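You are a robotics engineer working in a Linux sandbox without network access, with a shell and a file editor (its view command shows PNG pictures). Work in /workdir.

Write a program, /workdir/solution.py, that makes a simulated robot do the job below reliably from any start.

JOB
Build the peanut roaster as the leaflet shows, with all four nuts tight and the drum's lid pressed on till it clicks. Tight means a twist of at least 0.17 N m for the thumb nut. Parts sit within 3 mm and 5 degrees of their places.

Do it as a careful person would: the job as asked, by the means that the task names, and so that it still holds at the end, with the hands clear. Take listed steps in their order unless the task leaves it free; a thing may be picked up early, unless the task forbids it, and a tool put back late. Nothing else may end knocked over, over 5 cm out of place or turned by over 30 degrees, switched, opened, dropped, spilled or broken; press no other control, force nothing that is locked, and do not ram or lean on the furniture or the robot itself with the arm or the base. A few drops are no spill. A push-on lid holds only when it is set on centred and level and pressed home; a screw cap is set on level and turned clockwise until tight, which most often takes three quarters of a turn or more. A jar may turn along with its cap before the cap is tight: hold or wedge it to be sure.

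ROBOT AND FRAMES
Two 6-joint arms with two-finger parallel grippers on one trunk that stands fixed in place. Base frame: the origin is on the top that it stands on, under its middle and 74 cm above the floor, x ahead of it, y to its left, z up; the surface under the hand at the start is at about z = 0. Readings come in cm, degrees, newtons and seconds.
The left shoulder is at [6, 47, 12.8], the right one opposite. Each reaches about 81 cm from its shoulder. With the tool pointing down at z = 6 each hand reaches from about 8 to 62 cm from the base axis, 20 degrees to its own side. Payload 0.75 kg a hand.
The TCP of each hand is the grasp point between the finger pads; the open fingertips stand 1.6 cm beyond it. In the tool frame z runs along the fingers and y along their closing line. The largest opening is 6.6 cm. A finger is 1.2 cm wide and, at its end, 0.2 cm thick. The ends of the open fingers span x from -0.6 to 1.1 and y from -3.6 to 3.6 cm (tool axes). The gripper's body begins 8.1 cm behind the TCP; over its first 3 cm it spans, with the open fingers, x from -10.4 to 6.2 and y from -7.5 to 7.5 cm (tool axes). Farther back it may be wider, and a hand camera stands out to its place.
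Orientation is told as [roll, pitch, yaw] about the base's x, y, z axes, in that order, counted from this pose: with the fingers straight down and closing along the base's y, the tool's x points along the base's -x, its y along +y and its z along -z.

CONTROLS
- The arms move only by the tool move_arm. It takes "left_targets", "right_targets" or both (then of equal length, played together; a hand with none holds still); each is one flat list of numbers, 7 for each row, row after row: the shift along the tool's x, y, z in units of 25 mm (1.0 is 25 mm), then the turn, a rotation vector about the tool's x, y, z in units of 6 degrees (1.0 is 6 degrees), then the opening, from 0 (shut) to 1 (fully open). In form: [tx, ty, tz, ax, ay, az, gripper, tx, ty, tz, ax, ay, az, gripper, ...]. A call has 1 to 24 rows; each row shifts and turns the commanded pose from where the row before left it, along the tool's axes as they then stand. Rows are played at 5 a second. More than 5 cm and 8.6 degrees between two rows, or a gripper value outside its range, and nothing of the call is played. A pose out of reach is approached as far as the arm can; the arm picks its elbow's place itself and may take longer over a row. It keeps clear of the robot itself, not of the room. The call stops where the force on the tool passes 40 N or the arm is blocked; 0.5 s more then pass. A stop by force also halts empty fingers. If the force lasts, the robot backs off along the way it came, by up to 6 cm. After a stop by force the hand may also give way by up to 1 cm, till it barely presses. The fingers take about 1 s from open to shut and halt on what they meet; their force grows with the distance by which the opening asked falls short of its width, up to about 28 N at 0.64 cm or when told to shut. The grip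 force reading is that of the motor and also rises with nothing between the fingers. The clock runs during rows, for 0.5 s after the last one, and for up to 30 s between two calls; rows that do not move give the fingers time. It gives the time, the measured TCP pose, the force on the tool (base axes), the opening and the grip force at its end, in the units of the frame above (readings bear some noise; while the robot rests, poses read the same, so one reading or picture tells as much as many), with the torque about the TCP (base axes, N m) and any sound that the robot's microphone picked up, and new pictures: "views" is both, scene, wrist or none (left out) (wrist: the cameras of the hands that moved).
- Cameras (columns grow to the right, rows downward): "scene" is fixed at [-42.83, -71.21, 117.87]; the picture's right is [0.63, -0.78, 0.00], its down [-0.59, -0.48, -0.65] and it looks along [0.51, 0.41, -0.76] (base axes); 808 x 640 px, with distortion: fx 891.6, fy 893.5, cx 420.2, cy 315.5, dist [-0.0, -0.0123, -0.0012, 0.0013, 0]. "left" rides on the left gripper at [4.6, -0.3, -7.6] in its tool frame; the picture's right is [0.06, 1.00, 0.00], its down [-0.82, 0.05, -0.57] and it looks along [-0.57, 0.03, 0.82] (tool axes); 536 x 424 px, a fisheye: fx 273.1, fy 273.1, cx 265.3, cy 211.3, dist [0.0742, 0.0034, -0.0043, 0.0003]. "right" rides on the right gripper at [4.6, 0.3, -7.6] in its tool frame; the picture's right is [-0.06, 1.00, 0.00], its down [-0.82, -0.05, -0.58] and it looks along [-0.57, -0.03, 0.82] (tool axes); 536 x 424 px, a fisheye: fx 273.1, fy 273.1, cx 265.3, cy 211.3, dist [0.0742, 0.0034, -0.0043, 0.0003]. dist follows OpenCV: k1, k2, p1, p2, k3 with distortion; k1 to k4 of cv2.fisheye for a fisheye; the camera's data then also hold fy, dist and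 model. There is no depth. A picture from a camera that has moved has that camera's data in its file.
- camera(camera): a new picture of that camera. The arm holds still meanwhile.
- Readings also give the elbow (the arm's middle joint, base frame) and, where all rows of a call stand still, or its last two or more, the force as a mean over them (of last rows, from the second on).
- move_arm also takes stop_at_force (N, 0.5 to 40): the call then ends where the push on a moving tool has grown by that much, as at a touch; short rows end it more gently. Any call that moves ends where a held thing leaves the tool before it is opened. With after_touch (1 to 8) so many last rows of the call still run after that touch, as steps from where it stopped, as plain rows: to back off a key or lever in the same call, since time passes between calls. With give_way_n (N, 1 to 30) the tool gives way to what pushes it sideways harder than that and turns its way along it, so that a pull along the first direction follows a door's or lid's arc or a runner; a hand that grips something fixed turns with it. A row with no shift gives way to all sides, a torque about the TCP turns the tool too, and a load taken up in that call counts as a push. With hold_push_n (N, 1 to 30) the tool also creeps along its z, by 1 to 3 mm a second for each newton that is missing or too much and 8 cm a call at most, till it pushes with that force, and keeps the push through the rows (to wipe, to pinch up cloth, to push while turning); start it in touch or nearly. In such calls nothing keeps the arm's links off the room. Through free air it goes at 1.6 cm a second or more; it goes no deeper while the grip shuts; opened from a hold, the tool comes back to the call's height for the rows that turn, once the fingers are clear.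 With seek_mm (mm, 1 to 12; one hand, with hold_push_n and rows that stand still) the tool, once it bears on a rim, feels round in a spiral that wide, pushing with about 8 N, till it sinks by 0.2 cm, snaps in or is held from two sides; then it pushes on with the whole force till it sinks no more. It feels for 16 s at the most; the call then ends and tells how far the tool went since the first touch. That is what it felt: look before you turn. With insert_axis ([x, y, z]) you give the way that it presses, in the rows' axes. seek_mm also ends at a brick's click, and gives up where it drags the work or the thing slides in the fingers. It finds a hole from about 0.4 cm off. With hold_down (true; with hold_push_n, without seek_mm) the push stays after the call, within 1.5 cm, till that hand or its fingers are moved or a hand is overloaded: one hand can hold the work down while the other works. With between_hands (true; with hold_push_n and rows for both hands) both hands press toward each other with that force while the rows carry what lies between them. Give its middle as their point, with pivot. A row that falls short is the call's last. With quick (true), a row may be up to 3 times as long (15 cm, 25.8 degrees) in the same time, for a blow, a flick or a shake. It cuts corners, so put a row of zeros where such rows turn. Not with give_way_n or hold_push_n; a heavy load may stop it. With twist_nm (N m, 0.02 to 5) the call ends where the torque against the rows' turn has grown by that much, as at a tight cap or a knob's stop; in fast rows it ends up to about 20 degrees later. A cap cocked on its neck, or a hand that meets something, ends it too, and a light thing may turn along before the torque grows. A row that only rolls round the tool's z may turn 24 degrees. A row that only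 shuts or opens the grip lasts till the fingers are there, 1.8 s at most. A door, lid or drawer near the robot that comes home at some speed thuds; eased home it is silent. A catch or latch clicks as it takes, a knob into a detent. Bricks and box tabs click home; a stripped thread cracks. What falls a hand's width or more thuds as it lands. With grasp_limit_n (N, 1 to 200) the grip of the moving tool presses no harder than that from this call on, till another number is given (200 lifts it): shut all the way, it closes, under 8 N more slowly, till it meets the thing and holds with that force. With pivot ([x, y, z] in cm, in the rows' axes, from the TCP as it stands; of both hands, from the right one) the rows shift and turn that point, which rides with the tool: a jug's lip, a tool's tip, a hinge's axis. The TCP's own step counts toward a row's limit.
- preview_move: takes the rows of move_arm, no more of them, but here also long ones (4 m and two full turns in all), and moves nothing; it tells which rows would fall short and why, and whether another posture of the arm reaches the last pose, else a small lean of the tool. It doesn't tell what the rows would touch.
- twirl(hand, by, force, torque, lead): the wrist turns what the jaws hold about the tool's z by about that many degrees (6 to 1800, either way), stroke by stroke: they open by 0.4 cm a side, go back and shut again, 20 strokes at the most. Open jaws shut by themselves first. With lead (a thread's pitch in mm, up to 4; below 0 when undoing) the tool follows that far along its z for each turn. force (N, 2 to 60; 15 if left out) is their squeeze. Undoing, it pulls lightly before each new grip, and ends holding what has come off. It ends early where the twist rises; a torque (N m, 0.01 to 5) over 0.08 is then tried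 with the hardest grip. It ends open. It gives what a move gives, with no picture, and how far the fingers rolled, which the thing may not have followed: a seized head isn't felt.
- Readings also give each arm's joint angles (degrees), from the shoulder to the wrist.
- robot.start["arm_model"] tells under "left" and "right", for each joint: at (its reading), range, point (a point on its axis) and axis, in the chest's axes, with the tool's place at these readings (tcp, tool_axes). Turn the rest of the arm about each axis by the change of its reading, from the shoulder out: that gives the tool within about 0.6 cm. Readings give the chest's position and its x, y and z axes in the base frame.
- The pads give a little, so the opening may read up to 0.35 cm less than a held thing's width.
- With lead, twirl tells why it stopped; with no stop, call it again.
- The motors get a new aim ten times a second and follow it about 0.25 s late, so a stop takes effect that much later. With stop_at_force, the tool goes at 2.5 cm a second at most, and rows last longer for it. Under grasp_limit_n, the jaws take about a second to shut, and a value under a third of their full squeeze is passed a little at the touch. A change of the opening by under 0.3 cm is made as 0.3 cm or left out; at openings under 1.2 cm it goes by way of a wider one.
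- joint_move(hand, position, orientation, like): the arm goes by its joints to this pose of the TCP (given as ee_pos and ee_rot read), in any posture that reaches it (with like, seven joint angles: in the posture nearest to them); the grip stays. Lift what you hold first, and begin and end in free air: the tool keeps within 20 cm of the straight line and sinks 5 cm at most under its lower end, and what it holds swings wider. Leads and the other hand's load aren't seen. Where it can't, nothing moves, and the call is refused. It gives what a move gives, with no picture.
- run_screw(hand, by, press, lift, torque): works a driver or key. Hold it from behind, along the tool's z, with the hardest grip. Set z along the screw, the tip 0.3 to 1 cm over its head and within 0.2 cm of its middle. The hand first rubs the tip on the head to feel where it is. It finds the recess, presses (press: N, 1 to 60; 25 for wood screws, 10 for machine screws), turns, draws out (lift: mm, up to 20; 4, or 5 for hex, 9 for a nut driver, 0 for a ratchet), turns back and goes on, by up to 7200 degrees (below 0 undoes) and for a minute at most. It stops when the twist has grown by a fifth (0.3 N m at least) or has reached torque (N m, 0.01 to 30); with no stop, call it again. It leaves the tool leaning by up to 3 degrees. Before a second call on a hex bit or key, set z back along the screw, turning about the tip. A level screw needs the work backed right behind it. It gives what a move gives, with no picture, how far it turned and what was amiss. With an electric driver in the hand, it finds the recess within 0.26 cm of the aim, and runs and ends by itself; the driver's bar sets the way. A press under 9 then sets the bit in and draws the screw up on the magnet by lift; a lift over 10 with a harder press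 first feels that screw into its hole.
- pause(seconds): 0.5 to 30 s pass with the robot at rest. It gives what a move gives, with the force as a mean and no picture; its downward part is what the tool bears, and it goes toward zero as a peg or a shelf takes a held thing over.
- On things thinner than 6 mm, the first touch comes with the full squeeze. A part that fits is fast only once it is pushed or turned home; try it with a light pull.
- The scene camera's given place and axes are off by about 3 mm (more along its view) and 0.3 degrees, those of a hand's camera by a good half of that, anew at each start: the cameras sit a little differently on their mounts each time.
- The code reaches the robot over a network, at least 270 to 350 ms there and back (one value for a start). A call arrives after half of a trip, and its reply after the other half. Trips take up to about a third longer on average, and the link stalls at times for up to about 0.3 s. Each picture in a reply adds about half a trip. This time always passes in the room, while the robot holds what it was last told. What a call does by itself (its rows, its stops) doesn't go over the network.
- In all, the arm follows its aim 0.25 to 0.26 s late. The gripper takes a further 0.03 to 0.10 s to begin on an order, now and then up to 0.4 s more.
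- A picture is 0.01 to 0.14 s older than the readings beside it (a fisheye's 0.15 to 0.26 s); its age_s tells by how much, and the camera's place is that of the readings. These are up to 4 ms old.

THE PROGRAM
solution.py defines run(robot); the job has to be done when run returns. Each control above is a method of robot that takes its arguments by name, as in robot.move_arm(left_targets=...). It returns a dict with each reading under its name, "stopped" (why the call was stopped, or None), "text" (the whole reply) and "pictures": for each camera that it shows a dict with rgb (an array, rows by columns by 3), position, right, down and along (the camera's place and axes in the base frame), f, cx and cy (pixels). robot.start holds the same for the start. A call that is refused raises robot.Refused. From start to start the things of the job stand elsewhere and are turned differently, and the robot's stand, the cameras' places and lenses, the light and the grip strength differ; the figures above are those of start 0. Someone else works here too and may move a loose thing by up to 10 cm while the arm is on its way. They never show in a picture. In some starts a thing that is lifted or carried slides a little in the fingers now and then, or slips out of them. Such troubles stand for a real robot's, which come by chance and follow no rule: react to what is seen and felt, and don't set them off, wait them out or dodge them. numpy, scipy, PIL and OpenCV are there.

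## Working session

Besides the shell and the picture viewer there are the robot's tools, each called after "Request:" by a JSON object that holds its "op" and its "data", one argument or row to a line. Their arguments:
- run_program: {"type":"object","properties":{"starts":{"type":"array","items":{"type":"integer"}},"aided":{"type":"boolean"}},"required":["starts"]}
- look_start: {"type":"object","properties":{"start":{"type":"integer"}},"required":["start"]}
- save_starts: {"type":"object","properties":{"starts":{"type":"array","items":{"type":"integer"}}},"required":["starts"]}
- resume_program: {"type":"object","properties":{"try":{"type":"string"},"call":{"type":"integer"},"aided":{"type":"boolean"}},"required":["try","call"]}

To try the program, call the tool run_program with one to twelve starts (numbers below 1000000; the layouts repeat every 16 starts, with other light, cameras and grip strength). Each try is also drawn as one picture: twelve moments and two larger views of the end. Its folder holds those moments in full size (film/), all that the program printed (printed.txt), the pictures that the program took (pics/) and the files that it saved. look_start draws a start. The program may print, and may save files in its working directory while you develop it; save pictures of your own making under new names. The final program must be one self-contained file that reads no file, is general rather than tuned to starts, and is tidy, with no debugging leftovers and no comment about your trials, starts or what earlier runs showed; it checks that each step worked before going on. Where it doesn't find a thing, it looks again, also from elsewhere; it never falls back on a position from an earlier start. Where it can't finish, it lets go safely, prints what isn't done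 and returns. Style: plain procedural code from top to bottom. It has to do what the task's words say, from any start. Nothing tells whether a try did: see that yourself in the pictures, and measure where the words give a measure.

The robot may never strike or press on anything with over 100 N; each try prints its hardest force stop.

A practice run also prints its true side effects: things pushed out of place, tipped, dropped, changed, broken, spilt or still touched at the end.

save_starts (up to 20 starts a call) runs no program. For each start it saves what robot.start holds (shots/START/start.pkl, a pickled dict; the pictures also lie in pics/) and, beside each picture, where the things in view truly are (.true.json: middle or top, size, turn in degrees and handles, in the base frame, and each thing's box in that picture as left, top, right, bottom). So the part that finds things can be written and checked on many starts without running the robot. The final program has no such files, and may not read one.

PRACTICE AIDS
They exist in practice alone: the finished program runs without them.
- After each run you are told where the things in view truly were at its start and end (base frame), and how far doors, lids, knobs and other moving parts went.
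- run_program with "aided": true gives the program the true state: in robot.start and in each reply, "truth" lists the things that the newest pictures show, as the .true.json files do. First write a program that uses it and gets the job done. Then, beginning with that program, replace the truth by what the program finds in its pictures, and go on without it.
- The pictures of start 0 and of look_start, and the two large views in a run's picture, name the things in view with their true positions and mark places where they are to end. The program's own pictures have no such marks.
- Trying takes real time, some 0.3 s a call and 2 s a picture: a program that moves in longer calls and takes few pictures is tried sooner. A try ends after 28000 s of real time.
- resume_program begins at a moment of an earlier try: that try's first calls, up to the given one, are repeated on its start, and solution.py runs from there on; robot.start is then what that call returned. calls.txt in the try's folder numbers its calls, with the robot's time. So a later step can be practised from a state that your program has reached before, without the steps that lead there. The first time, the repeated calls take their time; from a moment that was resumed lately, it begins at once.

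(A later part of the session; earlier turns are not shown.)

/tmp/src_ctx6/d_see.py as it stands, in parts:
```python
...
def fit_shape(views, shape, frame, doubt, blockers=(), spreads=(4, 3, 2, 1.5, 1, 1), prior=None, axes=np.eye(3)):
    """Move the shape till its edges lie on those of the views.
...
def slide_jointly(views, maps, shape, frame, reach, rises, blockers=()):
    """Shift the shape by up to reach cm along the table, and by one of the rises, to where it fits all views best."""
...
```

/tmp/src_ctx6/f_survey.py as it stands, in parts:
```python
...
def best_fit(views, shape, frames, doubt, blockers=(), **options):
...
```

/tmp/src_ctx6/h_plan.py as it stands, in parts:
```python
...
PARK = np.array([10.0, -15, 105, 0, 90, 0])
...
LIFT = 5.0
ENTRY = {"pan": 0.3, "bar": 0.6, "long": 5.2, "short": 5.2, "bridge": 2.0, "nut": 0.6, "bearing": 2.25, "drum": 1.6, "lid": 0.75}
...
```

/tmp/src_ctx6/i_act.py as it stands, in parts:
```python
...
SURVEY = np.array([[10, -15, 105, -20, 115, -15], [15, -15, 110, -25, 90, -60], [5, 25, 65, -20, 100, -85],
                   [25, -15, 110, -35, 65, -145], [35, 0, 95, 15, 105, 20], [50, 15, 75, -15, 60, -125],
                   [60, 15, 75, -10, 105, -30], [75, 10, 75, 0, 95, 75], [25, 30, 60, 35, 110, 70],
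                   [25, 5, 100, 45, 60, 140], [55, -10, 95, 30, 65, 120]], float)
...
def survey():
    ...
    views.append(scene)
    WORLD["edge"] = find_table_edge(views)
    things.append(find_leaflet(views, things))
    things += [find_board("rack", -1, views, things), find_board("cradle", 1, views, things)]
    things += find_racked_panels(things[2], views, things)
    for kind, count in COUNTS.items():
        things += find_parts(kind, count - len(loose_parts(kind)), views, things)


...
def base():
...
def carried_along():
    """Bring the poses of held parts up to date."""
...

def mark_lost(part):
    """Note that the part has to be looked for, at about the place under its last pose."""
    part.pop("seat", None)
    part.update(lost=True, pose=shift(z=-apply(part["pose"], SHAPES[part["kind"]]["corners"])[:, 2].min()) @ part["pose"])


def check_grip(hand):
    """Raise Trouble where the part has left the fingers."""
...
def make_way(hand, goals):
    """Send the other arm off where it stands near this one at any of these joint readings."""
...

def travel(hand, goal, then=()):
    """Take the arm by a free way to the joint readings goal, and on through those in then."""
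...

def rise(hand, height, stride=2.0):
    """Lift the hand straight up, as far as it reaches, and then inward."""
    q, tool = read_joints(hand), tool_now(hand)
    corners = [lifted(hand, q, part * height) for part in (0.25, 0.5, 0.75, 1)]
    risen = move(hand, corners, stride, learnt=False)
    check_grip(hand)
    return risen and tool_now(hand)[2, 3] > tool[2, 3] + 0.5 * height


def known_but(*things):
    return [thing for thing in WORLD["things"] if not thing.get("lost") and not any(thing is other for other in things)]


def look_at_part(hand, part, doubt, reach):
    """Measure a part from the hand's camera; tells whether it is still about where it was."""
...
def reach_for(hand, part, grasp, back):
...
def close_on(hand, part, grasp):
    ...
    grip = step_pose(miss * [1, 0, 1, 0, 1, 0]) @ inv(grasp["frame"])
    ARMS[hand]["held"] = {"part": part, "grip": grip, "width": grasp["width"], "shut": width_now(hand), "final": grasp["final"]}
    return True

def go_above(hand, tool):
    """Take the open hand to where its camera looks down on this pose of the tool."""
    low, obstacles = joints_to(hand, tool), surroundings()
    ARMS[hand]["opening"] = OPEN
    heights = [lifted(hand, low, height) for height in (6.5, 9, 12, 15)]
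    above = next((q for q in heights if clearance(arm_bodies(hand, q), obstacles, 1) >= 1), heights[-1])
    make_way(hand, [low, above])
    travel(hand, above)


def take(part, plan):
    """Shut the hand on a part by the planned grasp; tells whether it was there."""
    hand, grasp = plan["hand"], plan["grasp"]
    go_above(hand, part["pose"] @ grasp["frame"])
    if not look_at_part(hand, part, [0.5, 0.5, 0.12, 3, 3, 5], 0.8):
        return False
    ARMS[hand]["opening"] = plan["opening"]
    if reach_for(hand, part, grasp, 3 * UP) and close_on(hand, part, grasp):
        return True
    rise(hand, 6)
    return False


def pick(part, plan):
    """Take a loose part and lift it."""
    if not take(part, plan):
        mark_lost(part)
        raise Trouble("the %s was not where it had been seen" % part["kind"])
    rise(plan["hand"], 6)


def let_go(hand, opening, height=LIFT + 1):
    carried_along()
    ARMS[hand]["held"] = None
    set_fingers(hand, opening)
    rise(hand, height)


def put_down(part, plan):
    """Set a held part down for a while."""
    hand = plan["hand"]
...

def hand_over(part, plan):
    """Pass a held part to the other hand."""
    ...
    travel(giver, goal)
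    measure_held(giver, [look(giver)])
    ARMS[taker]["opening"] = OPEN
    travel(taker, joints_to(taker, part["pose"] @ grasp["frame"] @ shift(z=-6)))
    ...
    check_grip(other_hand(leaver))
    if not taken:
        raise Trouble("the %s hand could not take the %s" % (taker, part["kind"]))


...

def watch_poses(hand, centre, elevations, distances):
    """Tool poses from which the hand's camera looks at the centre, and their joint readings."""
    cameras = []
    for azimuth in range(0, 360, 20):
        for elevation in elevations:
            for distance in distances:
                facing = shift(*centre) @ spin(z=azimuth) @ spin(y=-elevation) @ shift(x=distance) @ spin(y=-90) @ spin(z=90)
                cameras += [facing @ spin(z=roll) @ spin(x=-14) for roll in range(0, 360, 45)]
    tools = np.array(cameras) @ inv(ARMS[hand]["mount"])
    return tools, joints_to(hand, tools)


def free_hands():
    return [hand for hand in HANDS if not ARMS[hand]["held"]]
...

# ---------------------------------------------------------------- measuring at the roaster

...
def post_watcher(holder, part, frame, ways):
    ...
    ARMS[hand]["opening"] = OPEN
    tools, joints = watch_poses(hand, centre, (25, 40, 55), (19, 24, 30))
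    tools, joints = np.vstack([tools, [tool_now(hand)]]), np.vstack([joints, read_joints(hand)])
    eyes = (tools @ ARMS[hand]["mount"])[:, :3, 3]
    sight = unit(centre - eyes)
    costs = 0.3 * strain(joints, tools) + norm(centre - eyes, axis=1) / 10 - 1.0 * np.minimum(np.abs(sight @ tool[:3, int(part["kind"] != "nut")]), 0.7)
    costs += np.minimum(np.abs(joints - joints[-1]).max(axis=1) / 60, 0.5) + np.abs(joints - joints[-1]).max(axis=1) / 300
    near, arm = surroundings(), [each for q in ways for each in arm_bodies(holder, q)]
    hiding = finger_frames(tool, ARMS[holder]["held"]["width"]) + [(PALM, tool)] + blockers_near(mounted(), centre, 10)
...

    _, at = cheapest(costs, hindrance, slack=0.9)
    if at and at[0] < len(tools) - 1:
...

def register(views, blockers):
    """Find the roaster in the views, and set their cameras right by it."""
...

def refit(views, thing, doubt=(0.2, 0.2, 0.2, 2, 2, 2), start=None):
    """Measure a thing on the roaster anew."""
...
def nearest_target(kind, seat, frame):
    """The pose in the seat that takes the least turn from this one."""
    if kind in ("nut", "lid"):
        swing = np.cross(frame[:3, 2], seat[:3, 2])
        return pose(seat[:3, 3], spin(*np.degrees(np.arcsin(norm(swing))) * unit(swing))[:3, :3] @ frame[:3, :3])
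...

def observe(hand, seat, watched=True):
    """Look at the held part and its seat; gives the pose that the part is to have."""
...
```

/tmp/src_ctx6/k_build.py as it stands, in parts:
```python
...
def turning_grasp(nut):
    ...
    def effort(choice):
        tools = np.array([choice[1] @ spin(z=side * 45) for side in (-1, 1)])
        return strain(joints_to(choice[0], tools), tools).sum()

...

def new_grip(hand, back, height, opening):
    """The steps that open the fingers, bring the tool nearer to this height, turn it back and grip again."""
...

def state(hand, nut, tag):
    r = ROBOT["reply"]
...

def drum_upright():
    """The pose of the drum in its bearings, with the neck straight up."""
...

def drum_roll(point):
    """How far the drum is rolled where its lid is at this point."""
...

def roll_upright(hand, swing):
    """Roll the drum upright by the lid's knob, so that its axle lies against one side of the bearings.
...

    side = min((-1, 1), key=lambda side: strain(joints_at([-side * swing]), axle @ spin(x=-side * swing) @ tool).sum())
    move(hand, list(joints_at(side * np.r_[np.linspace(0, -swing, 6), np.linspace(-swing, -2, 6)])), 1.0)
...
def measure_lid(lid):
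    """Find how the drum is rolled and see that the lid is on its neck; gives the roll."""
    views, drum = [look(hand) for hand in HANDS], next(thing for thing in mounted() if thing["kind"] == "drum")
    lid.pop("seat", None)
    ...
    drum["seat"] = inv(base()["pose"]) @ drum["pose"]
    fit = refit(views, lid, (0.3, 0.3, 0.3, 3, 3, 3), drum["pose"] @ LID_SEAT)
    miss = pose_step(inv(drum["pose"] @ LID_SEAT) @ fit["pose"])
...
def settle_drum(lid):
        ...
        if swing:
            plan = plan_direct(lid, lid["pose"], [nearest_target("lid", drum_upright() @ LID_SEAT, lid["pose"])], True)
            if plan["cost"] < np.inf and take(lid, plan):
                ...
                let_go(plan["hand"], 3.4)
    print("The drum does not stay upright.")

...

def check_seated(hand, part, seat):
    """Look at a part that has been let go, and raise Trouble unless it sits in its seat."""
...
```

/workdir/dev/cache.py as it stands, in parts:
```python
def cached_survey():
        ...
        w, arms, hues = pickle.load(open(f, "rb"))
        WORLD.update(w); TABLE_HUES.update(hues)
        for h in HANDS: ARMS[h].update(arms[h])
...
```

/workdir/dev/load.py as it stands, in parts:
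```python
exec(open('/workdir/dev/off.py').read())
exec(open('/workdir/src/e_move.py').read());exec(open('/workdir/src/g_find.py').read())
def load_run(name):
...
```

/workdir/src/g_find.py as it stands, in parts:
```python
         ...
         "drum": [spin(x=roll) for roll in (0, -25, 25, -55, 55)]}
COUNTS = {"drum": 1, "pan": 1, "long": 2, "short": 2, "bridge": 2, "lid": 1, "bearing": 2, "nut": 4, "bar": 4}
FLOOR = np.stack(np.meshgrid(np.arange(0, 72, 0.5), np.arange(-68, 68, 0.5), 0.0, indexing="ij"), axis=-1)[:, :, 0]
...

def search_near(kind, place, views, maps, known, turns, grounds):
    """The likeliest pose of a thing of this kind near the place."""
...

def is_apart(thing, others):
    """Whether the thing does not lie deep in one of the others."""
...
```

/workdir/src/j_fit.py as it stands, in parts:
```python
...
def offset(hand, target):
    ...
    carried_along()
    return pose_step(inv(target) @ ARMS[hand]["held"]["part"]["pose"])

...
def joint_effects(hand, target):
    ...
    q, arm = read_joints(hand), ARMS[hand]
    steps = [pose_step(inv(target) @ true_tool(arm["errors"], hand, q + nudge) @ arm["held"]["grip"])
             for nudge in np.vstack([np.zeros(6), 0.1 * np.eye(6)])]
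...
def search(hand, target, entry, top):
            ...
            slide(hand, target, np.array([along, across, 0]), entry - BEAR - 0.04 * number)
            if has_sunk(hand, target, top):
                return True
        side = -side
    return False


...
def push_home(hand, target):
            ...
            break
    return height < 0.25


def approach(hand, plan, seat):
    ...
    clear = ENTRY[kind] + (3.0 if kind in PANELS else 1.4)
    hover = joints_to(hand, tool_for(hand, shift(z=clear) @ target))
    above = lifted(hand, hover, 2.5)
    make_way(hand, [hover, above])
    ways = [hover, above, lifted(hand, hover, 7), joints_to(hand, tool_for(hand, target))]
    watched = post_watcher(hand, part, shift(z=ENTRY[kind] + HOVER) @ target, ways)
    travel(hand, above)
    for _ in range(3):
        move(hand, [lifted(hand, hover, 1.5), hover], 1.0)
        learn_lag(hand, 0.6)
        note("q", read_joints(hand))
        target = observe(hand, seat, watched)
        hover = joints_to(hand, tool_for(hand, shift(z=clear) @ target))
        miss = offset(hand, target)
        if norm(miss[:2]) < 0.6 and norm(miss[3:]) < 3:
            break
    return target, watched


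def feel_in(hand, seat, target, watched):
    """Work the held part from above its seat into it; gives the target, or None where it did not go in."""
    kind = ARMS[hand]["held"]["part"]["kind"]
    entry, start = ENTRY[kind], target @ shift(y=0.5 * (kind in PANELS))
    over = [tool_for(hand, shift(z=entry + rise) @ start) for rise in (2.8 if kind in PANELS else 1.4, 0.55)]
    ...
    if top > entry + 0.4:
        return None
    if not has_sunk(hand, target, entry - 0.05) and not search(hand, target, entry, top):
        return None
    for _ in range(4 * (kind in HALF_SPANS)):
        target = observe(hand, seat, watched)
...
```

```bash
cd /workdir && python - <<'E'
exec(open('dev/sub.py').read())
# ---- g_find
sub('g','''COUNTS = {''','''LEANS = {"bar": [spin(x=turn) for turn in (-135, -45, 45, 135)], "pan": [spin(x=turn) for turn in (-25, 25, 180)] + [spin(y=-15), spin(y=15)],
         "long": [spin(x=turn) for turn in (-70, -45, -20, 20, 45, 70)], "short": [spin(x=turn) for turn in (-70, -45, -20, 20, 45, 70)],
         "bridge": [spin(x=turn) for turn in (-115, -55, -25, 25, 55, 115, 180)], "lid": [spin(x=turn) for turn in (30, 60, 90, 180)],
         "bearing": [spin(*turn * axis) for turn in (-135, -45, 45, 135) for axis in np.eye(3)[:2]], "nut": [],
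         "drum": [spin(x=roll) for roll in (-150, -120, -85, 85, 120, 150, 180)]}
# The turns after which a part looks much the same.
FLIPS = {kind: turned_about((0, 0, height), spin(x=180)) for kind, height in (("long", 2.55), ("short", 2.55), ("bar", 1.0), ("nut", 0.975), ("lid", 0.535))}
FLIPS["drum"] = spin(z=180)
COUNTS = {''')
s=open('src/g_find.py').read()
a=s.index('def search_near(');b=s.index('def is_apart(')
s=s[:a]+'''def climb(views, maps, shape, frame):
    """Turn and slide the shape step by step as long as it fits the views better."""
    rises = (-0.6, -0.3, 0, 0.3, 0.6)
    best = slide_jointly(views, maps, shape, frame, 1.0, rises)
    for angle in (16, 8, 4):
        for _ in range(4):
            middle = apply(best[1], shape["middle"])
            turned = [turned_about(middle, spin(*(way * axis))) @ best[1] for axis in best[1][:3, :3].T for way in (-angle, angle)]
            better = max((slide_jointly(views, maps, shape, start, 1.0, rises) for start in turned), key=lambda found: found[0])
            if better[0] <= best[0]:
                break
            best = better
    return best


def search_near(kind, place, views, maps, known, turns, grounds, thorough=False):
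    """The likeliest pose of a thing of this kind near the place."""
    shape = SHAPES[kind]
    chosen = best_views(views, place, min(shape["radius"], 8), 10 if kind == "drum" else 6)
    if not chosen:
        return {"merit": -1.0}
    views, maps, rises = [views[i] for i in chosen], [maps[i] for i in chosen], np.array(grounds) - grounds[0]
    rough = [slide_jointly(views[:4], maps, shape, resting(kind, turn, place, grounds[0]), 1 + min(0.45 * shape["radius"], 4), rises)
             for turn in turns]
    fine, twist = [], min(20 / shape["radius"], 5)
    for _, frame in sorted(rough, key=lambda found: -found[0])[:6]:
        turned = [turned_about(apply(frame, shape["middle"]), spin(z=yaw)) @ frame for yaw in (-twist, 0, twist)]
        fine.append(max((slide_jointly(views, maps, shape, start, 1.3, (-0.5, 0, 0.5)) for start in turned), key=lambda found: found[0]))
    fine = sorted(fine, key=lambda found: -found[0])[:4 if thorough else 3]
    fine += [climb(views[:4], maps, shape, frame) for _, frame in fine if thorough]
    best = max((judge(kind, frame, views, maps, known) for _, frame in fine), key=lambda fit: fit["merit"])
    if kind in FLIPS:
        best = max(best, judge(kind, best["pose"] @ FLIPS[kind], views, maps, known), key=lambda fit: fit["merit"])
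    return best


def turns_of(kind, thorough):
    """The ways in which a part may lie."""
    step = 30 if kind in ROUND else 15 if kind == "bearing" else 10
    return [spin(z=yaw) @ rest for rest in RESTS[kind] + LEANS[kind] * thorough for yaw in range(0, 360 if kind == "lid" else 180, step)
            if yaw == 0 or kind not in ROUND or abs(rest[2, 2]) < 0.99]


def find_part(kind, views, known, thorough, tried):
    """The likeliest part of a kind that is none of the known things, or None.

    It is looked for on the table and the boards, and if thorough also leaning or lying on other things.
    """
    maps = [evidence(view, COLOURS[kind], known) for view in views]
    heights = np.arange(0.5, 13, 1.0) if thorough else {"drum": (5, 8), "long": (0.5, 2.5, 4.5), "short": (0.5, 2.5, 4.5)}.get(kind, (0.8, 1.7, 2.6))
    size = 1.3 if kind == "bar" else 0.6 * SHAPES[kind]["radius"] ** 0.8
    best = {"merit": FOUND - 0.08 * (kind == "drum")}
    for place in spots(views, maps, known, heights, size, 4 if thorough else 10):
        key = (*place, thorough)
        if key not in tried:
            grounds = (4.3, 5.3, 6.5, 7.8) if kind == "drum" else (0, 0.5, 1)
            if thorough:
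                grounds = max(place[2] - 3.5, 4.3) + np.arange(5) if kind == "drum" else max(place[2] - 2.5, 0) + np.arange(0, 2.6, 0.5)
            tried[key] = search_near(kind, place, views, maps, known, turns_of(kind, thorough), grounds, thorough)
        if tried[key]["merit"] > best["merit"] and is_apart(tried[key], known):
            best = tried[key]
        if is_sure(best, kind):
            break
    return best if "pose" in best else None


def is_sure(fit, kind):
    return fit["merit"] > SURE - 0.15 * (kind == "drum")


'''+s[b:]
open('src/g_find.py','w').write(s)

# ---- i_act
s=open('src/i_act.py').read()
def rep(a,b):
    global s
    assert a in s,a
    s=s.replace(a,b,1)
def cut(a,b,new):
    global s
    i=s.index(a);j=s.index(b,i) if b else len(s)
    s=s[:i]+new+s[j:]
rep('''    WORLD["edge"] = find_table_edge(views)
''','''    WORLD["edge"] = find_table_edge(views)
    WORLD["wall"] = WORLD["edge"] + 2.5
''')
rep('''        things += find_parts(kind, count - len(loose_parts(kind)), views, things)
''','''        tried = {}
        for _ in range(count - len(loose_parts(kind))):
            found = find_part(kind, views, known_but(), False, tried) or find_part(kind, views, known_but(), True, tried)
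            things.append(found or {"kind": kind, "pose": np.eye(4), "lost": "anywhere"})
''')
cut('def mark_lost','def check_grip','''def mark_lost(part):
    """Note that the part has to be looked for near its last pose."""
    part.pop("seat", None)
    part["lost"] = "near"


''')
cut('def travel','def rise','''def back_off(hand, corners):
    """Go back a little along a way on which the arm has met something, and keep farther off from now on."""
    WORLD["bumps"] += 1
    WORLD["wall"] -= 1.0 * (hand == "left" and "upper arm" in ROBOT["reply"]["stopped"])
    steps = [corners[0]] + short_rows(hand, corners[0], corners[1:], 2.0)
    reached = np.abs(np.array(steps) - read_joints(hand)).max(axis=1).argmin()
    move(hand, steps[max(reached - 4, 0):max(reached, 1)][::-1], 2.0, learnt=False)


def travel(hand, goal):
    """Take the arm by a free way to the joint readings goal."""
    if ARMS[hand]["astray"]:
        regain_aim(hand)
    try:
        corners = route(hand, goal)
    except Trouble:
        other = other_hand(hand)
        if ARMS[other]["held"] or np.abs(read_joints(other) - PARK * SIGNS[other]).max() < 5:
            raise
        move(other, route(other, PARK * SIGNS[other]), learnt=False)
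        corners = route(hand, goal)
    ARMS[hand]["lag"], start = np.zeros(6), read_joints(hand)
    arrived = move(hand, corners)
    check_grip(hand)
    if not arrived:
        reason = ROBOT["reply"]["stopped"]
        if reason:
            back_off(hand, [start] + corners)
        raise Trouble("the %s arm did not arrive: %s" % (hand, reason or "out of reach"))
    learn_lag(hand, 0.6)


''')
cut('def rise','def look_at_part','''def rise(hand, height, stride=2.0):
    """Lift the hand, straight up as far as it can."""
    move(hand, [lifted(hand, read_joints(hand), share * height) for share in (0.25, 0.5, 0.75, 1)], stride, learnt=False)
    check_grip(hand)


def withdraw(hand, way):
    """Take the open fingers off a part in this direction, and lift them."""
    if way[2] < 0.99:
        move(hand, line(hand, tool_now(hand), shift(*3 * way) @ tool_now(hand)), 1.5, learnt=False)
    rise(hand, LIFT + 1)


''')
rep('''    ARMS[hand]["held"] = {"part": part, "grip": grip, "width": grasp["width"], "shut": width_now(hand), "final": grasp["final"]}''',
'''    ARMS[hand]["held"] = dict(grasp, part=part, grip=grip, shut=width_now(hand), failures=0, origin=part["pose"])''')
cut('def go_above','def hand_over','''def go_above(hand, tool):
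    """Take the open hand to where its camera looks down on this pose of the tool."""
    low, obstacles = joints_to(hand, tool), surroundings()
    ARMS[hand]["opening"] = OPEN
    heights = [lifted(hand, low, height) for height in (4.5, 7, 10, 13)]
    above = max(heights, key=lambda q: clearance(arm_bodies(hand, q), obstacles, 1))
    make_way(hand, [low, above])
    travel(hand, above)


def take(part, plan):
    """Shut the hand on a part by the planned grasp; tells whether it was there."""
    hand, grasp = plan["hand"], plan["grasp"]
    go_above(hand, shift(*2 * plan["way in"]) @ part["pose"] @ grasp["frame"])
    if not look_at_part(hand, part, [0.5, 0.5, 0.12, 3, 3, 5], 0.8):
        return False
    ARMS[hand]["opening"] = plan["opening"]
    if reach_for(hand, part, grasp, 3 * plan["way in"]):
        if grasp["shallow"]:
            move(hand, [joints_to(hand, shift(z=-0.45) @ part["pose"] @ grasp["frame"])], 0.5)
        if close_on(hand, part, grasp):
            return True
    withdraw(hand, plan["way in"])
    return False


def pick(part, plan):
    """Take a loose part and lift it."""
    part["misses"] = part.get("misses", 0) + 1
    if not take(part, plan):
        mark_lost(part)
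        raise Trouble("the %s was not where it had been seen" % part["kind"])
    part["misses"] = 0
    rise(plan["hand"], LIFT + 1)


def let_go(plan):
    carried_along()
    ARMS[plan["hand"]]["held"] = None
    set_fingers(plan["hand"], plan["release"])
    withdraw(plan["hand"], plan["way out"])


def check_slide(hand, grip):
    """Raise Trouble where the part has left this grip by so much that its way has to be planned anew."""
    held = ARMS[hand]["held"]
    change = pose_step(held["grip"] @ inv(grip))
    if norm(change[:3]) > 0.9 or norm(change[3:]) > 9:
        raise Trouble("the %s has slid in the fingers" % held["part"]["kind"])


def put_down(part, plan):
    """Set a held part down for a while."""
    hand, grip = plan["hand"], ARMS[plan["hand"]]["held"]["grip"]
    above = joints_to(hand, shift(z=LIFT) @ tool_for(hand, plan["target"]))
    make_way(hand, [above, joints_to(hand, tool_for(hand, plan["target"]))])
    travel(hand, above)
    measure_held(hand, [look(hand)])
    check_slide(hand, grip)
    tool = tool_for(hand, plan["target"])
    move(hand, line(hand, shift(z=LIFT) @ tool, shift(z=-0.25) @ tool), 1.0)
    check_grip(hand)
    let_go(plan)
    part["pose"] = plan["target"]
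    if plan["target"][2, 2] < 0.999:
        mark_lost(part)


def set_aside(hand):
    """Put down a part that cannot go on as it is held."""
    held = ARMS[hand]["held"]
    part = held["part"]
    turns = [pose(turn=DOWN) @ spin(y=lean) @ held["grip"] for lean in (0, -30, 30)]
    stops = [stop for place in free_spots(part, 3) for turn in turns for stop in stops_at(part, place, turn)]
    plan = plan_direct(part, picks_of(part, None), stops + [held["origin"]] * int(held["origin"][2, 3] < 9), False)
    if plan["cost"] == np.inf:
        raise Trouble("there is no place to put the %s down" % part["kind"])
    put_down(part, plan)
    mark_lost(part)


def drag(part):
    """Draw a part that cannot be taken into the open, with the shut fingers pressed on it."""
    hand, tool, aside = plan_drag(part)
    go_above(hand, shift(z=2) @ tool)
    tool = inv(part["pose"]) @ tool
    there = look_at_part(hand, part, [0.5, 0.5, 0.12, 3, 3, 5], 0.8)
    mark_lost(part)
    if there:
        over, pressed = (shift(z=height) @ part["pose"] @ tool for height in (3, -0.7))
        set_fingers(hand, 0)
        move(hand, [joints_to(hand, over)], 1.2)
        move(hand, line(hand, over, pressed) + line(hand, pressed, shift(*aside) @ pressed), 0.5)
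        rise(hand, LIFT + 1)
        part["pose"] = shift(*aside) @ part["pose"]


''')
rep('''    measure_held(giver, [look(giver)])
''','''    grip = ARMS[giver]["held"]["grip"]
    measure_held(giver, [look(giver)])
    check_slide(giver, grip)
''')
rep('''    if not taken:
        raise Trouble("the %s hand could not take''','''    if not taken:
        given["failures"] += 1
        raise Trouble("the %s hand could not take''')
cut('def watch_poses','def free_hands','''def watch_poses(hand, centre, elevations, distances):
    """Tool poses from which the hand's camera looks at the centre."""
    cameras = []
    for azimuth in range(0, 360, 20):
        for elevation in elevations:
            for distance in distances:
                facing = shift(*centre) @ spin(z=azimuth) @ spin(y=-elevation) @ shift(x=distance) @ spin(y=-90) @ spin(z=90)
                cameras += [facing @ spin(z=roll) @ spin(x=-14) for roll in range(0, 360, 45)]
    return np.array(cameras) @ inv(ARMS[hand]["mount"])


''')
cut('def free_hands','# ---------------------------------------------------------------- measuring at','''def visit(hand, q):
    """Take a free hand to these joint readings; tells whether it got there."""
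    try:
        make_way(hand, [q])
        travel(hand, q)
    except Trouble:
        return False
    return True


def views_round(centre, elevations, distances):
    """Look at a place from three sides."""
    views, obstacles, hand = [], surroundings(), min(HANDS, key=lambda hand: norm(SHOULDERS[hand] - centre))
    ARMS[hand]["opening"] = OPEN
    tools = watch_poses(hand, centre, elevations, distances)
    joints, sights = joints_to(hand, tools), unit(centre - (tools @ ARMS[hand]["mount"])[:, :3, 3])
    costs = strain(hand, tools) + sights[:, 2]
    for _ in range(3):
        _, at = cheapest(costs + np.abs(joints - read_joints(hand)).max(axis=1) / 150,
                         lambda number: 0 if clearance(arm_bodies(hand, joints[number]), obstacles, 4) >= 4 else np.inf)
        if at:
            views += [look(hand)] if visit(hand, joints[at]) else []
            costs = costs + 3 * np.exp(-(norm(sights - sights[at], axis=1) / 0.6) ** 2)
    return views


def views_all_over():
    """Go through the poses of the survey again, as far as they are free."""
    views = []
    for hand in HANDS:
        ARMS[hand]["opening"] = OPEN
        views += [look(hand) for q in SURVEY * SIGNS[hand] if clearance(arm_bodies(hand, q), surroundings(), 2) >= 2 and visit(hand, q)]
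        visit(hand, PARK * SIGNS[hand])
    return views


def seek(part):
    """Look for a lost part: near its last place or, once that has failed, all over the table."""
    kind, views, found = part["kind"], [], None
    centre = middle_of(part) * [1, 1, 0] + 2 * UP
    if part["lost"] == "anywhere":
        found = best_find(kind, views_all_over())
        centre = middle_of(found) if found else None
    for elevations, distances in (((50, 65, 80), (25, 30)), ((40, 55, 70), (22, 27, 34))) if centre is not None else ():
        views += views_round(centre, elevations, distances)
        found = best_find(kind, views) or found
        if found and is_sure(found, kind) and norm(middle_of(found) - centre) < 12:
            break
        centre = middle_of(found) if found else centre + [0.5, 0.5, 1]
    note("FOUND", kind, *((found["merit"], found["pose"][:3, 3], "tilt", angle_between(found["pose"][:3, 2], UP), truth_miss(found)) if found else ("nothing",)))
    part.update({"pose": found["pose"], "lost": None} if found else {"lost": "anywhere"})


def best_find(kind, views):
    """The likeliest part of this kind that the views and the scene camera show besides the known ones, or None."""
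    views = views + [look(None)]
    found = [find_part(kind, views, known_but(), False, {})]
    if not found[0] or not is_sure(found[0], kind):
        found.append(find_part(kind, views, known_but(), True, {}))
    return max(filter(None, found), key=lambda fit: fit["merit"], default=None)


def find_lost(kind):
    """Look for the lost parts of a kind; all over the table only when no other is at hand."""
    for where in ("near", "anywhere"):
        for part in WORLD["things"]:
            if part["kind"] == kind and part.get("lost") == where and (where == "near" or not loose_parts(kind)):
                seek(part)
    if not loose_parts(kind):
        raise Trouble("no %s is to be seen" % kind)


''')
rep('''    tools, joints = watch_poses(hand, centre, (25, 40, 55), (19, 24, 30))
    tools, joints = np.vstack([tools, [tool_now(hand)]]), np.vstack([joints, read_joints(hand)])
    eyes = (tools @ ARMS[hand]["mount"])[:, :3, 3]
''','''    tools = np.vstack([watch_poses(hand, centre, (25, 40, 55), (19, 24, 30)), [tool_now(hand)]])
    joints, eyes = joints_to(hand, tools), (tools @ ARMS[hand]["mount"])[:, :3, 3]
''')
rep('0.3 * strain(joints, tools)','0.3 * strain(hand, tools)')
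rep('[each for q in ways for each in arm_bodies(holder, q)]','[each for q in ways + [read_joints(holder)] for each in arm_bodies(holder, q)]')
cut('''    _, at = cheapest(costs, hindrance, slack=0.9)''','def register','''    for _ in range(3):
        _, at = cheapest(costs, hindrance, slack=0.9)
        if not at:
            break
        try:
            if at[0] < len(tools) - 1:
                travel(hand, joints[at])
            return True
        except Trouble:
            costs[np.abs(joints - joints[at]).max(axis=1) < 25] = np.inf
    return False


''')
cut('def register','def refit','''def roaster_shape():
    """The base and all that is fixed on it."""
    return joined([(SHAPES[thing["kind"]], thing["seat"]) for thing in mounted() if thing["kind"] not in ("drum", "lid")])


def place_roaster(frame):
    for thing in mounted():
        thing["pose"] = frame @ thing["seat"]


def look_for_roaster(views, blockers):
    """Search a wider space for the roaster, and raise Trouble where it has been moved."""
    whole, before, views = roaster_shape(), base()["pose"], [look(None)] + views
    found = sorted((slide_jointly(views[:1], [None], whole, before @ spin(z=yaw), 11, [0], blockers) for yaw in range(-45, 46, 3)), key=lambda found: -found[0])
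    starts = [slide_jointly(views, [None] * len(views), whole, frame, 1.2, [0], blockers)[1] for _, frame in found[:4]]
    fit = best_fit(views, whole, starts, [1, 1, 0.003, 0.01, 0.01, 3], blockers)
    change = pose_step(inv(before) @ fit["pose"])
    note("WIDE", fit["score"], change)
    if fit["score"] > 0.4 and (norm(change[:2]) > 1 or abs(change[5]) > 4):
        place_roaster(fit["pose"])
        raise Trouble("the roaster has been moved")


def register(views, blockers):
    """Find the roaster in the views, and set their cameras right by it."""
    whole = roaster_shape()
    blockers = blockers + [(SHAPES[thing["kind"]], thing["pose"]) for thing in mounted() if thing["kind"] in ("drum", "lid")]
    starts = [base()["pose"], slide_jointly(views, [None] * len(views), whole, base()["pose"], 1.2, [0], blockers)[1]]
    fit = best_fit(views, whole, starts[int(norm(starts[0] - starts[1]) < 0.2):], [1, 1, 0.003, 0.01, 0.01, 3], blockers, spreads=(4, 3, 2, 1.5))
    note("base", fit["score"], pose_step(inv(base()["pose"]) @ fit["pose"])[[0, 1, 5]])
    if fit["score"] < 0.35:
        look_for_roaster(views, blockers)
    place_roaster(fit["pose"])
    for view in views:
        own = fit_shape([view], whole, fit["pose"], [0.15, 0.15, 0.15, 0.25, 0.25, 0.25], blockers, (3, 2, 1.5, 1, 1, 1))
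        note("  cam", view["hand"], own["score"], round(own["length"]), pose_step(inv(fit["pose"]) @ own["pose"]))
        view["camera"] = fit["pose"] @ inv(own["pose"]) @ view["camera"]


def measure_held(hand, views, doubtful=True):
    """Find how the part lies in the fingers; if doubtful, it may also have swung far or be upside down."""
    held, tool = ARMS[hand]["held"], tool_now(hand)
    part, expected, tip = held["part"], tool @ held["grip"], tool @ shift(0.35, 0, 1)
    shape, blockers = SHAPES[part["kind"]], blockers_near(known_but(part), expected[:3, 3], 12)
    maps = [evidence(view, COLOURS[part["kind"]], known_but(part)) for view in views]

    def fit_from(starts, prior):
        return best_fit(views, shape, starts, [0.6, 0.2, 0.6, 1, 10, 1], blockers, axes=tool[:3, :3], prior=prior)

    def swung(angles, reach):
        frames = [tip @ spin(y=angle) @ inv(tip) @ expected for angle in angles]
        slid = [slide_jointly(views, maps, shape, frame, reach, np.linspace(-reach, reach, 5), blockers) for frame in frames]
        return [frame for _, frame in sorted(slid, key=lambda found: -found[0])[:2]]

    fit = fit_from([expected] + swung((0, -5, 5, -10, 10, -18, 18, -30, 30), 0.65), expected)
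    others = [fit_from([start], start) for start in swung(range(-96, 97, 6), 1.3)] if doubtful and fit["score"] < 0.42 else []
    if doubtful and part["kind"] in FLIPS:
        others.append(fit_from([fit["pose"] @ FLIPS[part["kind"]]], fit["pose"] @ FLIPS[part["kind"]]))
    note("held", part["kind"], fit["score"], round(fit["length"]), "grip change", pose_step(inv(tip) @ fit["pose"] @ inv(expected) @ tip), np.array([o["score"] for o in others]))
    fit = max([dict(fit, score=fit["score"] + 0.07)] + others, key=lambda fit: fit["score"])
    held["grip"], part["pose"] = inv(tool) @ fit["pose"], fit["pose"]


''')
rep('''    if kind in ("nut", "lid"):
        swing''','''    if kind in ROUND:
        swing''')
cut('def observe','','''def miss_from(target, frame):
    """How a pose lies from the target: along it, across it and above it, and turned about these directions."""
    level = pose(target[:3, 3]) @ spin(z=heading(target[:3, 0]))
    return pose_step(inv(level) @ frame @ inv(target) @ level)


def observe(hand, seat, watched, doubtful=False):
    """Look at the held part and its seat; gives the pose that the part is to have."""
    part = ARMS[hand]["held"]["part"]
    carried_along()
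    views = [look(each) for each in (hand, other_hand(hand))[:1 + watched]]
    register(views, [(SHAPES[part["kind"]], part["pose"])])
    measure_held(hand, views, doubtful)
    target = nearest_target(part["kind"], seat_now(part["kind"], seat, views), part["pose"])
    note("  off", miss_from(target, part["pose"]))
    return target
''')
open('src/i_act.py','w').write(s)

# ---- j_fit
s=open('src/j_fit.py').read()
rep('''    return pose_step(inv(target) @ ARMS[hand]["held"]["part"]["pose"])''','''    return miss_from(target, ARMS[hand]["held"]["part"]["pose"])''')
rep('''    steps = [pose_step(inv(target) @ true_tool(arm["errors"], hand, q + nudge) @ arm["held"]["grip"])''','''    steps = [miss_from(target, true_tool(arm["errors"], hand, q + nudge) @ arm["held"]["grip"])''')
rep('''            if has_sunk(hand, target, top):
                return True
        side = -side
    return False
''','''            if norm(offset(hand, target)[:2]) > 1.0:
                return False
            if has_sunk(hand, target, top):
                return True
        side = -side
    return False


def work_onto_stud(hand, seat, watched):
    """Nudge a nut that bears on its stud till the tip is in its hole, looking each time; gives the target, or None."""
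    for number in range(8):
        target = observe(hand, seat, watched)
        miss = offset(hand, target)
        if norm(miss[:2]) < 0.2 and miss[2] < ENTRY["nut"] - 0.2:
            return target
        if norm(miss[:2]) > 0.5:
            break
        spot = np.r_[-0.05 * unit(miss[:2]), miss[5]] if norm(miss[:2]) > 0.08 or number % 2 else None
        slide(hand, target, spot, ENTRY["nut"] - BEAR - 0.07 * number)
    return None
''')
rep('''    return height < 0.25
''','''    return height < (0.45 if ARMS[hand]["held"]["part"]["kind"] == "nut" else 0.25)
''')
cut('''    watched = post_watcher(hand''','''        hover = joints_to(hand, tool_for(hand, shift(z=clear) @ target))
        miss''','''    watched = post_watcher(hand, part, shift(z=ENTRY[kind] + HOVER) @ target, ways)
    post, grip = read_joints(other_hand(hand)), ARMS[hand]["held"]["grip"]
    travel(hand, above)
    if not watched or np.abs(read_joints(other_hand(hand)) - post).max() > 3:
        watched = post_watcher(hand, part, shift(z=ENTRY[kind] + HOVER) @ target, ways)
    for attempt in range(3):
        move(hand, [lifted(hand, hover, 1.5), hover], 1.0)
        check_grip(hand)
        learn_lag(hand, 0.6)
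        note("q", read_joints(hand))
        target = observe(hand, seat, watched, attempt == 0)
        check_slide(hand, grip)
''')
rep('''    entry, start = ENTRY[kind], target @ shift(y=0.5 * (kind in PANELS))''','''    entry, start = ENTRY[kind], target @ shift(y=0.5) if kind in PANELS else target''')
rep('''        return None
    if not has_sunk(hand, target, entry - 0.05)''','''        return None
    if kind == "nut":
        return work_onto_stud(hand, seat, watched)
    if not has_sunk(hand, target, entry - 0.05)''')
open('src/j_fit.py','w').write(s)

# ---- k_build
s=open('src/k_build.py').read()
rep('strain(joints_to(choice[0], tools), tools).sum()','strain(choice[0], tools).sum()')
cut('def new_grip','def state','''def new_grip(hand, back, place, opening):
    """The steps that open the fingers, bring the tool nearer to this place, turn it back and grip again."""
    miss = place - tool_now(hand)[:3, 3]
    miss[:2] *= norm(miss[:2]) > 0.15
    nudge = joints_to(hand, shift(*np.clip(0.5 * miss, -0.15, 0.15)) @ tool_now(hand)) - read_joints(hand)
    return [(0, NUT_OPEN), (nudge, NUT_OPEN)] + [(-back / 4 * ROLL, NUT_OPEN)] * 4 + [(0, opening)]


def screw_down(hand, nut):
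    """Run the nut down by quarter turns with a light grip, then draw it tight in small steps with a firm one."""
    height, turned, stud = nut["seat"][2, 3], 45, nut["pose"][:3, 3] * [1, 1, 0]

    def place():
        return stud + (height + 2.0) * UP - 0.2 * tool_now(hand)[:3, 0]

    work_wrist(hand, [(22.5 * ROLL, NUT_OPEN)] * 2)
    while height > NUT_DOWN + 0.9 * PITCH and twist_now(hand) < 0.15:
        work_wrist(hand, new_grip(hand, 90, place(), NUT_LIGHT) + [(22.5 * ROLL, NUT_LIGHT)] * 4)
        height -= PITCH / 4
    state(hand, nut, "s%.2f" % nut["seat"][2, 3])
    height = NUT_DOWN
    for _ in range(12):
        work_wrist(hand, new_grip(hand, turned + 40, place(), 0))
        turned, twist = -40, 0
        if width_now(hand) < 1.8:
            raise Trouble("the fingers missed the nut")
        while turned < (30 if twist < 0.15 else 44):
            step = 15 if twist < 0.1 else 7 if twist < 0.2 else 4
            work_wrist(hand, [(step * ROLL, 0)])
            turned, twist = turned + step, twist_now(hand)
            if twist > 0.1: state(hand, nut, "t%d,%d" % (_, turned))
            if twist > TIGHT:
                return
    raise Trouble("the nut is not yet tight")


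''')
cut('def drum_upright','def drum_roll','''def the_drum():
    return next(thing for thing in WORLD["things"] if thing["kind"] == "drum")


def drum_upright():
    """The pose of the drum in its bearings, with the neck straight up."""
    along = unit(the_drum()["pose"][:3, 0])
    across = unit(np.cross(UP, along))
    return pose(the_drum()["pose"][:3, 3], np.c_[along, across, np.cross(along, across)])


''')
rep('''def roll_upright(hand, swing):''','''def fit_drum(views, shape, lid=None):
    """Find how the drum is rolled in its bearings; gives the roll."""
    drum = the_drum()
    starts = [drum["pose"] @ spin(x=roll) for roll in sorted(range(-42, 43, 6), key=abs)]
    blockers = blockers_near(known_but(drum, lid), drum["pose"][:3, 3], 12)
    drum["pose"] = best_fit(views, shape, starts, (0.2, 0.2, 0.1, 6, 0.5, 0.5), blockers)["pose"]
    return drum_roll(apply(drum["pose"], 5 * UP))


def right_drum(drum):
    """Roll the bare drum upright in its bearings, by its neck."""
    roll = drum_roll(apply(drum["pose"], 5 * UP))
    for _ in range(4):
        note("DRUM", roll, drum_truth())
        plan = plan_for(drum, targets_for("drum", drum_upright()))
        if abs(roll) < 3 or plan["cost"] == np.inf:
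            break
        axle = drum_upright()
        if take(drum, plan):
            hand, start = plan["hand"], drum_roll(apply(drum["pose"], 5 * UP))
            rolls = np.linspace(0, drum_roll(apply(plan["target"], 5 * UP)) - start, 8)
            move(hand, list(joints_to(hand, np.array([shift(z=-0.15) @ axle @ spin(x=roll) @ inv(axle) @ tool_now(hand) for roll in rolls]))), 1.0)
            let_go(plan)
        check_seated(drum, drum["meant"] @ spin(x=-wrap(np.degrees(np.arctan2(drum["meant"][2, 1], drum["meant"][2, 2])))))
        roll = drum_roll(apply(drum["pose"], 5 * UP))
    if abs(roll) > 10:
        raise Trouble("the drum does not stand upright")


def roll_upright(hand, swing):''')
rep('''    side = min((-1, 1), key=lambda side: strain(joints_at([-side * swing]), axle @ spin(x=-side * swing) @ tool).sum())''','''    side = min((-1, 1), key=lambda side: strain(hand, axle @ spin(x=-side * swing) @ tool))''')
cut('''    views, drum = [look(hand) for hand in HANDS], next''','''    fit = refit(views, lid''','''    views, drum = [look(hand) for hand in HANDS], the_drum()
    lid.pop("seat", None)
    register(views, [(SHAPES["lid"], lid["pose"])])
    fit_drum(views, joined([(SHAPES["drum"], np.eye(4)), (SHAPES["lid"], LID_SEAT)]), lid)
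    drum["seat"] = inv(base()["pose"]) @ drum["pose"]
''')
cut('''            plan = plan_direct(lid, lid["pose"]''','''    print("The drum''','''            plan = plan_for(lid, [nearest_target("lid", drum_upright() @ LID_SEAT, lid["pose"])], False)
            if plan["cost"] < np.inf and take(lid, plan):
                roll_upright(plan["hand"], swing)
                let_go(plan)
''')
cut('def check_seated','','''def check_seated(part, seat):
    """Look at a part that has been let go, and raise Trouble unless it sits in its seat."""
    kind, views = part["kind"], [look(hand) for hand in HANDS]
    part.pop("seat", None)
    register(views, [(SHAPES[kind], part["pose"])])
    part["pose"] = target = nearest_target(kind, seat_now(kind, seat, views), part["pose"])
    if kind == "drum":
        target = target @ spin(x=-drum_roll(apply(target, 5 * UP))) @ spin(x=fit_drum(views, SHAPES["drum"]))
    fit = refit(views, part, (0.3, 0.3, 0.3, 3, 3, 3))
    miss = pose_step(inv(target) @ fit["pose"])
    note("RESULT", kind, fit["score"], round(fit["length"]), miss)
    if fit["score"] < 0.3 or norm(miss[:3]) > (0.5 if kind in ("drum", "nut") else 0.25) or norm(miss[3:]) > (10 if kind == "nut" else 5):
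        mark_lost(part)
        raise Trouble("the %s does not sit right" % kind)
    on_base = inv(base()["pose"]) @ fit["pose"]
    part.update(pose=fit["pose"], seat=on_base, meant=seat if kind == "drum" else nearest_target(kind, seat, on_base))


def is_home(hand, seat, watched):
    """Whether the cameras show the held part in its seat."""
    miss = offset(hand, observe(hand, seat, watched))
    return norm(miss[:2]) < 0.4 and miss[2] < min(0.45, ENTRY[ARMS[hand]["held"]["part"]["kind"]])


def insert(part, plan, seat):
    """Set a held part into its seat and let go."""
    hand, kind = plan["hand"], part["kind"]
    aimed, watched = approach(hand, plan, seat)
    ROBOT["heard"], home = "", False
    try:
        target = feel_in(hand, seat, aimed, watched)
        if target is not None:
            home = press_lid(hand, target) if kind == "lid" else push_home(hand, target) and is_home(hand, seat, watched)
    finally:
        if not home and ARMS[hand]["held"]:
            ARMS[hand]["held"]["failures"] += 1
            rise(hand, max(ENTRY[kind] + 3 - offset(hand, aimed)[2], 2))
        elif not home:
            rise(hand, LIFT + 1)
    if not home:
        raise Trouble("the %s did not go in" % kind)
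    let_go(plan)
    if kind != "lid":
        part["pose"] = target
        check_seated(part, seat)


def lies_in_seat(part, seat):
    """Whether a part that was lost has been found in its seat, and the lid has been heard to snap in."""
    kind = part["kind"]
    frame = the_drum()["pose"] @ LID_SEAT if kind == "lid" else base()["pose"] @ seat
    miss = pose_step(inv(nearest_target(kind, frame, part["pose"])) @ part["pose"])
    miss[2] *= kind != "nut" or not -0.9 < miss[2] < 0
    return norm(miss[:3]) < 0.4 and norm(miss[3:]) < 10 and (has_snapped() if kind == "lid" else part.get("doubts", 0) < 2)


def next_leg(kind, seat):
    """Take a part of this kind one leg of its way to the seat; gives the part once it sits there."""
    targets = targets_for(kind, base()["pose"] @ seat)
    part = next((arm["held"]["part"] for arm in ARMS.values() if arm["held"]), None)
    if part is None:
        find_lost(kind)
        for part in loose_parts(kind):
            if lies_in_seat(part, seat):
                if kind != "lid":
                    part["doubts"] = part.get("doubts", 0) + 1
                    check_seated(part, seat)
                return part
        part, plan = easiest(kind, targets)
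        if part is None:
            note("DRAG", kind)
            return drag(loose_parts(kind)[0])
        note("PICK", kind, plan["hand"], part["pose"][:3, 3], plan["cost"], "final" if plan.get("final") else "handover" if "meeting" in plan else "stopover", "w", plan["grasp"]["width"])
        pick(part, plan)
    plan = plan_for(part, targets)
    if plan["cost"] == np.inf or ARMS[holder_of(part)]["held"]["failures"] > 4:
        set_aside(holder_of(part))
    elif "meeting" in plan:
        hand_over(part, plan)
    elif plan["final"]:
        insert(part, plan, seat)
        return part
    else:
        put_down(part, plan)
    return None


def mount(kind, seat):
    """Bring a part of this kind to the seat and make it fast, trying again after each mishap."""
    part, finish = None, {"nut": tighten, "drum": right_drum, "lid": settle_drum}.get(kind, lambda part: None)
    unseen = 0
    for _ in range(24):
        try:
            part = part if part and "seat" in part else next_leg(kind, seat)
            if part:
                return finish(part)
        except Trouble as trouble:
            note("TROUBLE", trouble)
            dump()
            unseen += "to be seen" in str(trouble)
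            if unseen > 1:
                raise
    raise Trouble("no %s could be fitted" % kind)


def clear_hands():
    """Put down what is still held and take both arms out of the way."""
    for hand in HANDS:
        for _ in range(3):
            try:
                if ARMS[hand]["held"]:
                    set_aside(hand)
                travel(hand, PARK * SIGNS[hand])
                break
            except Trouble as trouble:
                print("While clearing the %s hand: %s." % (hand, trouble))
''')
rep('''        check_seated(drum, drum["meant"] @ spin(x=-wrap(np.degrees(np.arctan2(drum["meant"][2, 1], drum["meant"][2, 2])))))''','''        check_seated(drum, drum["meant"])''')
open('src/k_build.py','w').write(s)
E
cat >> dev/state.py <<'E'


def dump():
    import pickle
    arms = {h: {k: v for k, v in ARMS[h].items() if k != "optics"} for h in HANDS}
    r = {k: v for k, v in ROBOT["reply"].items() if k != "pictures"}
    pickle.dump((WORLD, arms, TABLE_HUES, r), open("dump_%d.pkl" % len(DEVLOG["calls"]), "wb"))


TRUE_KINDS = {'roaster base':'base','ash pan':'pan','grate bar':'bar','long side panel':'long','short end panel':'short','red bridge':'bridge','brass bearing':'bearing','roasting drum':'drum','thumb nut':'nut'}


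def truth_miss(part):
    import itertools
    r = next((c[2] for c in DEVLOG["calls"][::-1] if c[2].get("truth")), {})
    ts = [t for t in r.get("truth") or [] if TRUE_KINDS.get(t["name"]) == part["kind"]]
    if not ts: return ""
    t = min(ts, key=lambda t: norm(np.array(t["centre"]) - middle_of(part)))
    d = middle_of(part) - t["centre"]
    return "true %s tilt %s" % (np.round(d, 1), t["tilt"]) if norm(d) < 4 or part["kind"] != "nut" else ""
E
cat > dev/x7.py <<'E'


def run(robot):
    begin(robot)
    try:
        for kind, seat in seats_in_order()[len(mounted()) - 1:]:
            mount(kind, seat)
            checkpoint(("done", kind))
    except Trouble as trouble:
        print("Stopped:", trouble)
    clear_hands()
E
sed -i 's/        WORLD.update(w); TABLE_HUES.update(hues)$/        WORLD.update(w); TABLE_HUES.update(hues); WORLD["wall"] = w["edge"] + 2.5/' dev/cache.py
rm cache/st_*; dev/mk.sh dev/x7.py; timeout 550 python dev/mock.py 0 2>&1 | tail -20; grep -E "PICK|TROUBLE|DRUM|FOUND" /tmp/mock/notes.txt | cut -c1-120 | tail -32
```

```text
2780 solution.py
a92f91ab59 bas0.00 lea0.84 rac0.65 cra0.74 lon0.76 lon0.75 sho0.76 sho0.74 dru0.72 pan0.93 bri0.95 bri0.93 lid0.82 bea0.87 bea0.85 nut0.89 nut0.86 nut0.85 nut0.82 bar0.83 bar0.98 bar0.94 bar0.91
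real 56 cpu 75
[1 1s] PICK pan left [32.04 45.1   0.76] 0.60 final w 0.30
[25 46s] PICK bar right [ 34.67 -18.69   0.08] 1.72 final w 0.80
[49 80s] PICK bar right [ 23.14 -18.57   0.  ] 0.56 final w 0.80
[73 109s] PICK bar right [ 19.86 -35.24   0.05] 2.26 final w 0.80
[97 140s] PICK bar right [ 25.79 -44.41   0.92] 1.41 final w 0.80
[121 174s] PICK long right [ 41.37 -22.65   1.06] 0.89 final w 0.30
[147 208s] PICK long right [ 41.38 -26.44   1.09] 0.56 final w 0.30
[172 240s] PICK short right [ 42.38 -30.24   1.11] 3.32 final w 0.30
[199 281s] PICK short right [ 42.41 -33.92   0.92] 0.29 final w 0.30
[225 313s] PICK bridge right [ 42.63 -40.72   1.16] 2.28 final w 4.14
[249 346s] PICK bridge right [ 27.87 -55.27   0.13] 0.39 final w 1.36
[272 376s] PICK nut right [17.78  8.17 -0.06] 0.50 final w 2.40
[333 491s] PICK nut left [25.28 16.72  0.95] 6.40 stopover w 2.40
[345 508s] PICK nut right [16.  -0.5  0. ] 0.21 final w 2.40
[405 620s] PICK nut left [16.92 20.8  -0.09] 0.63 final w 2.40
[465 732s] PICK nut left [14.34 31.62 -0.1 ] 7.04 stopover w 2.40
[477 749s] PICK nut left [16.  4.  0.] 0.26 final w 2.40
[536 854s] PICK bearing left [29.9  13.67  1.  ] 7.19 stopover w 2.20
[548 871s] PICK bearing right [16. -5.  0.] 0.34 final w 2.20
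[570 905s] PICK bearing left [34.5  16.8   0.94] 0.50 final w 2.20
[592 934s] PICK drum left [45.81 29.82  7.91] 1.89 final w 4.06
[614 964s] DRUM -0.00 []
[614 964s] PICK lid right [42.81  0.1   0.04] 1.37 final w 1.40
```

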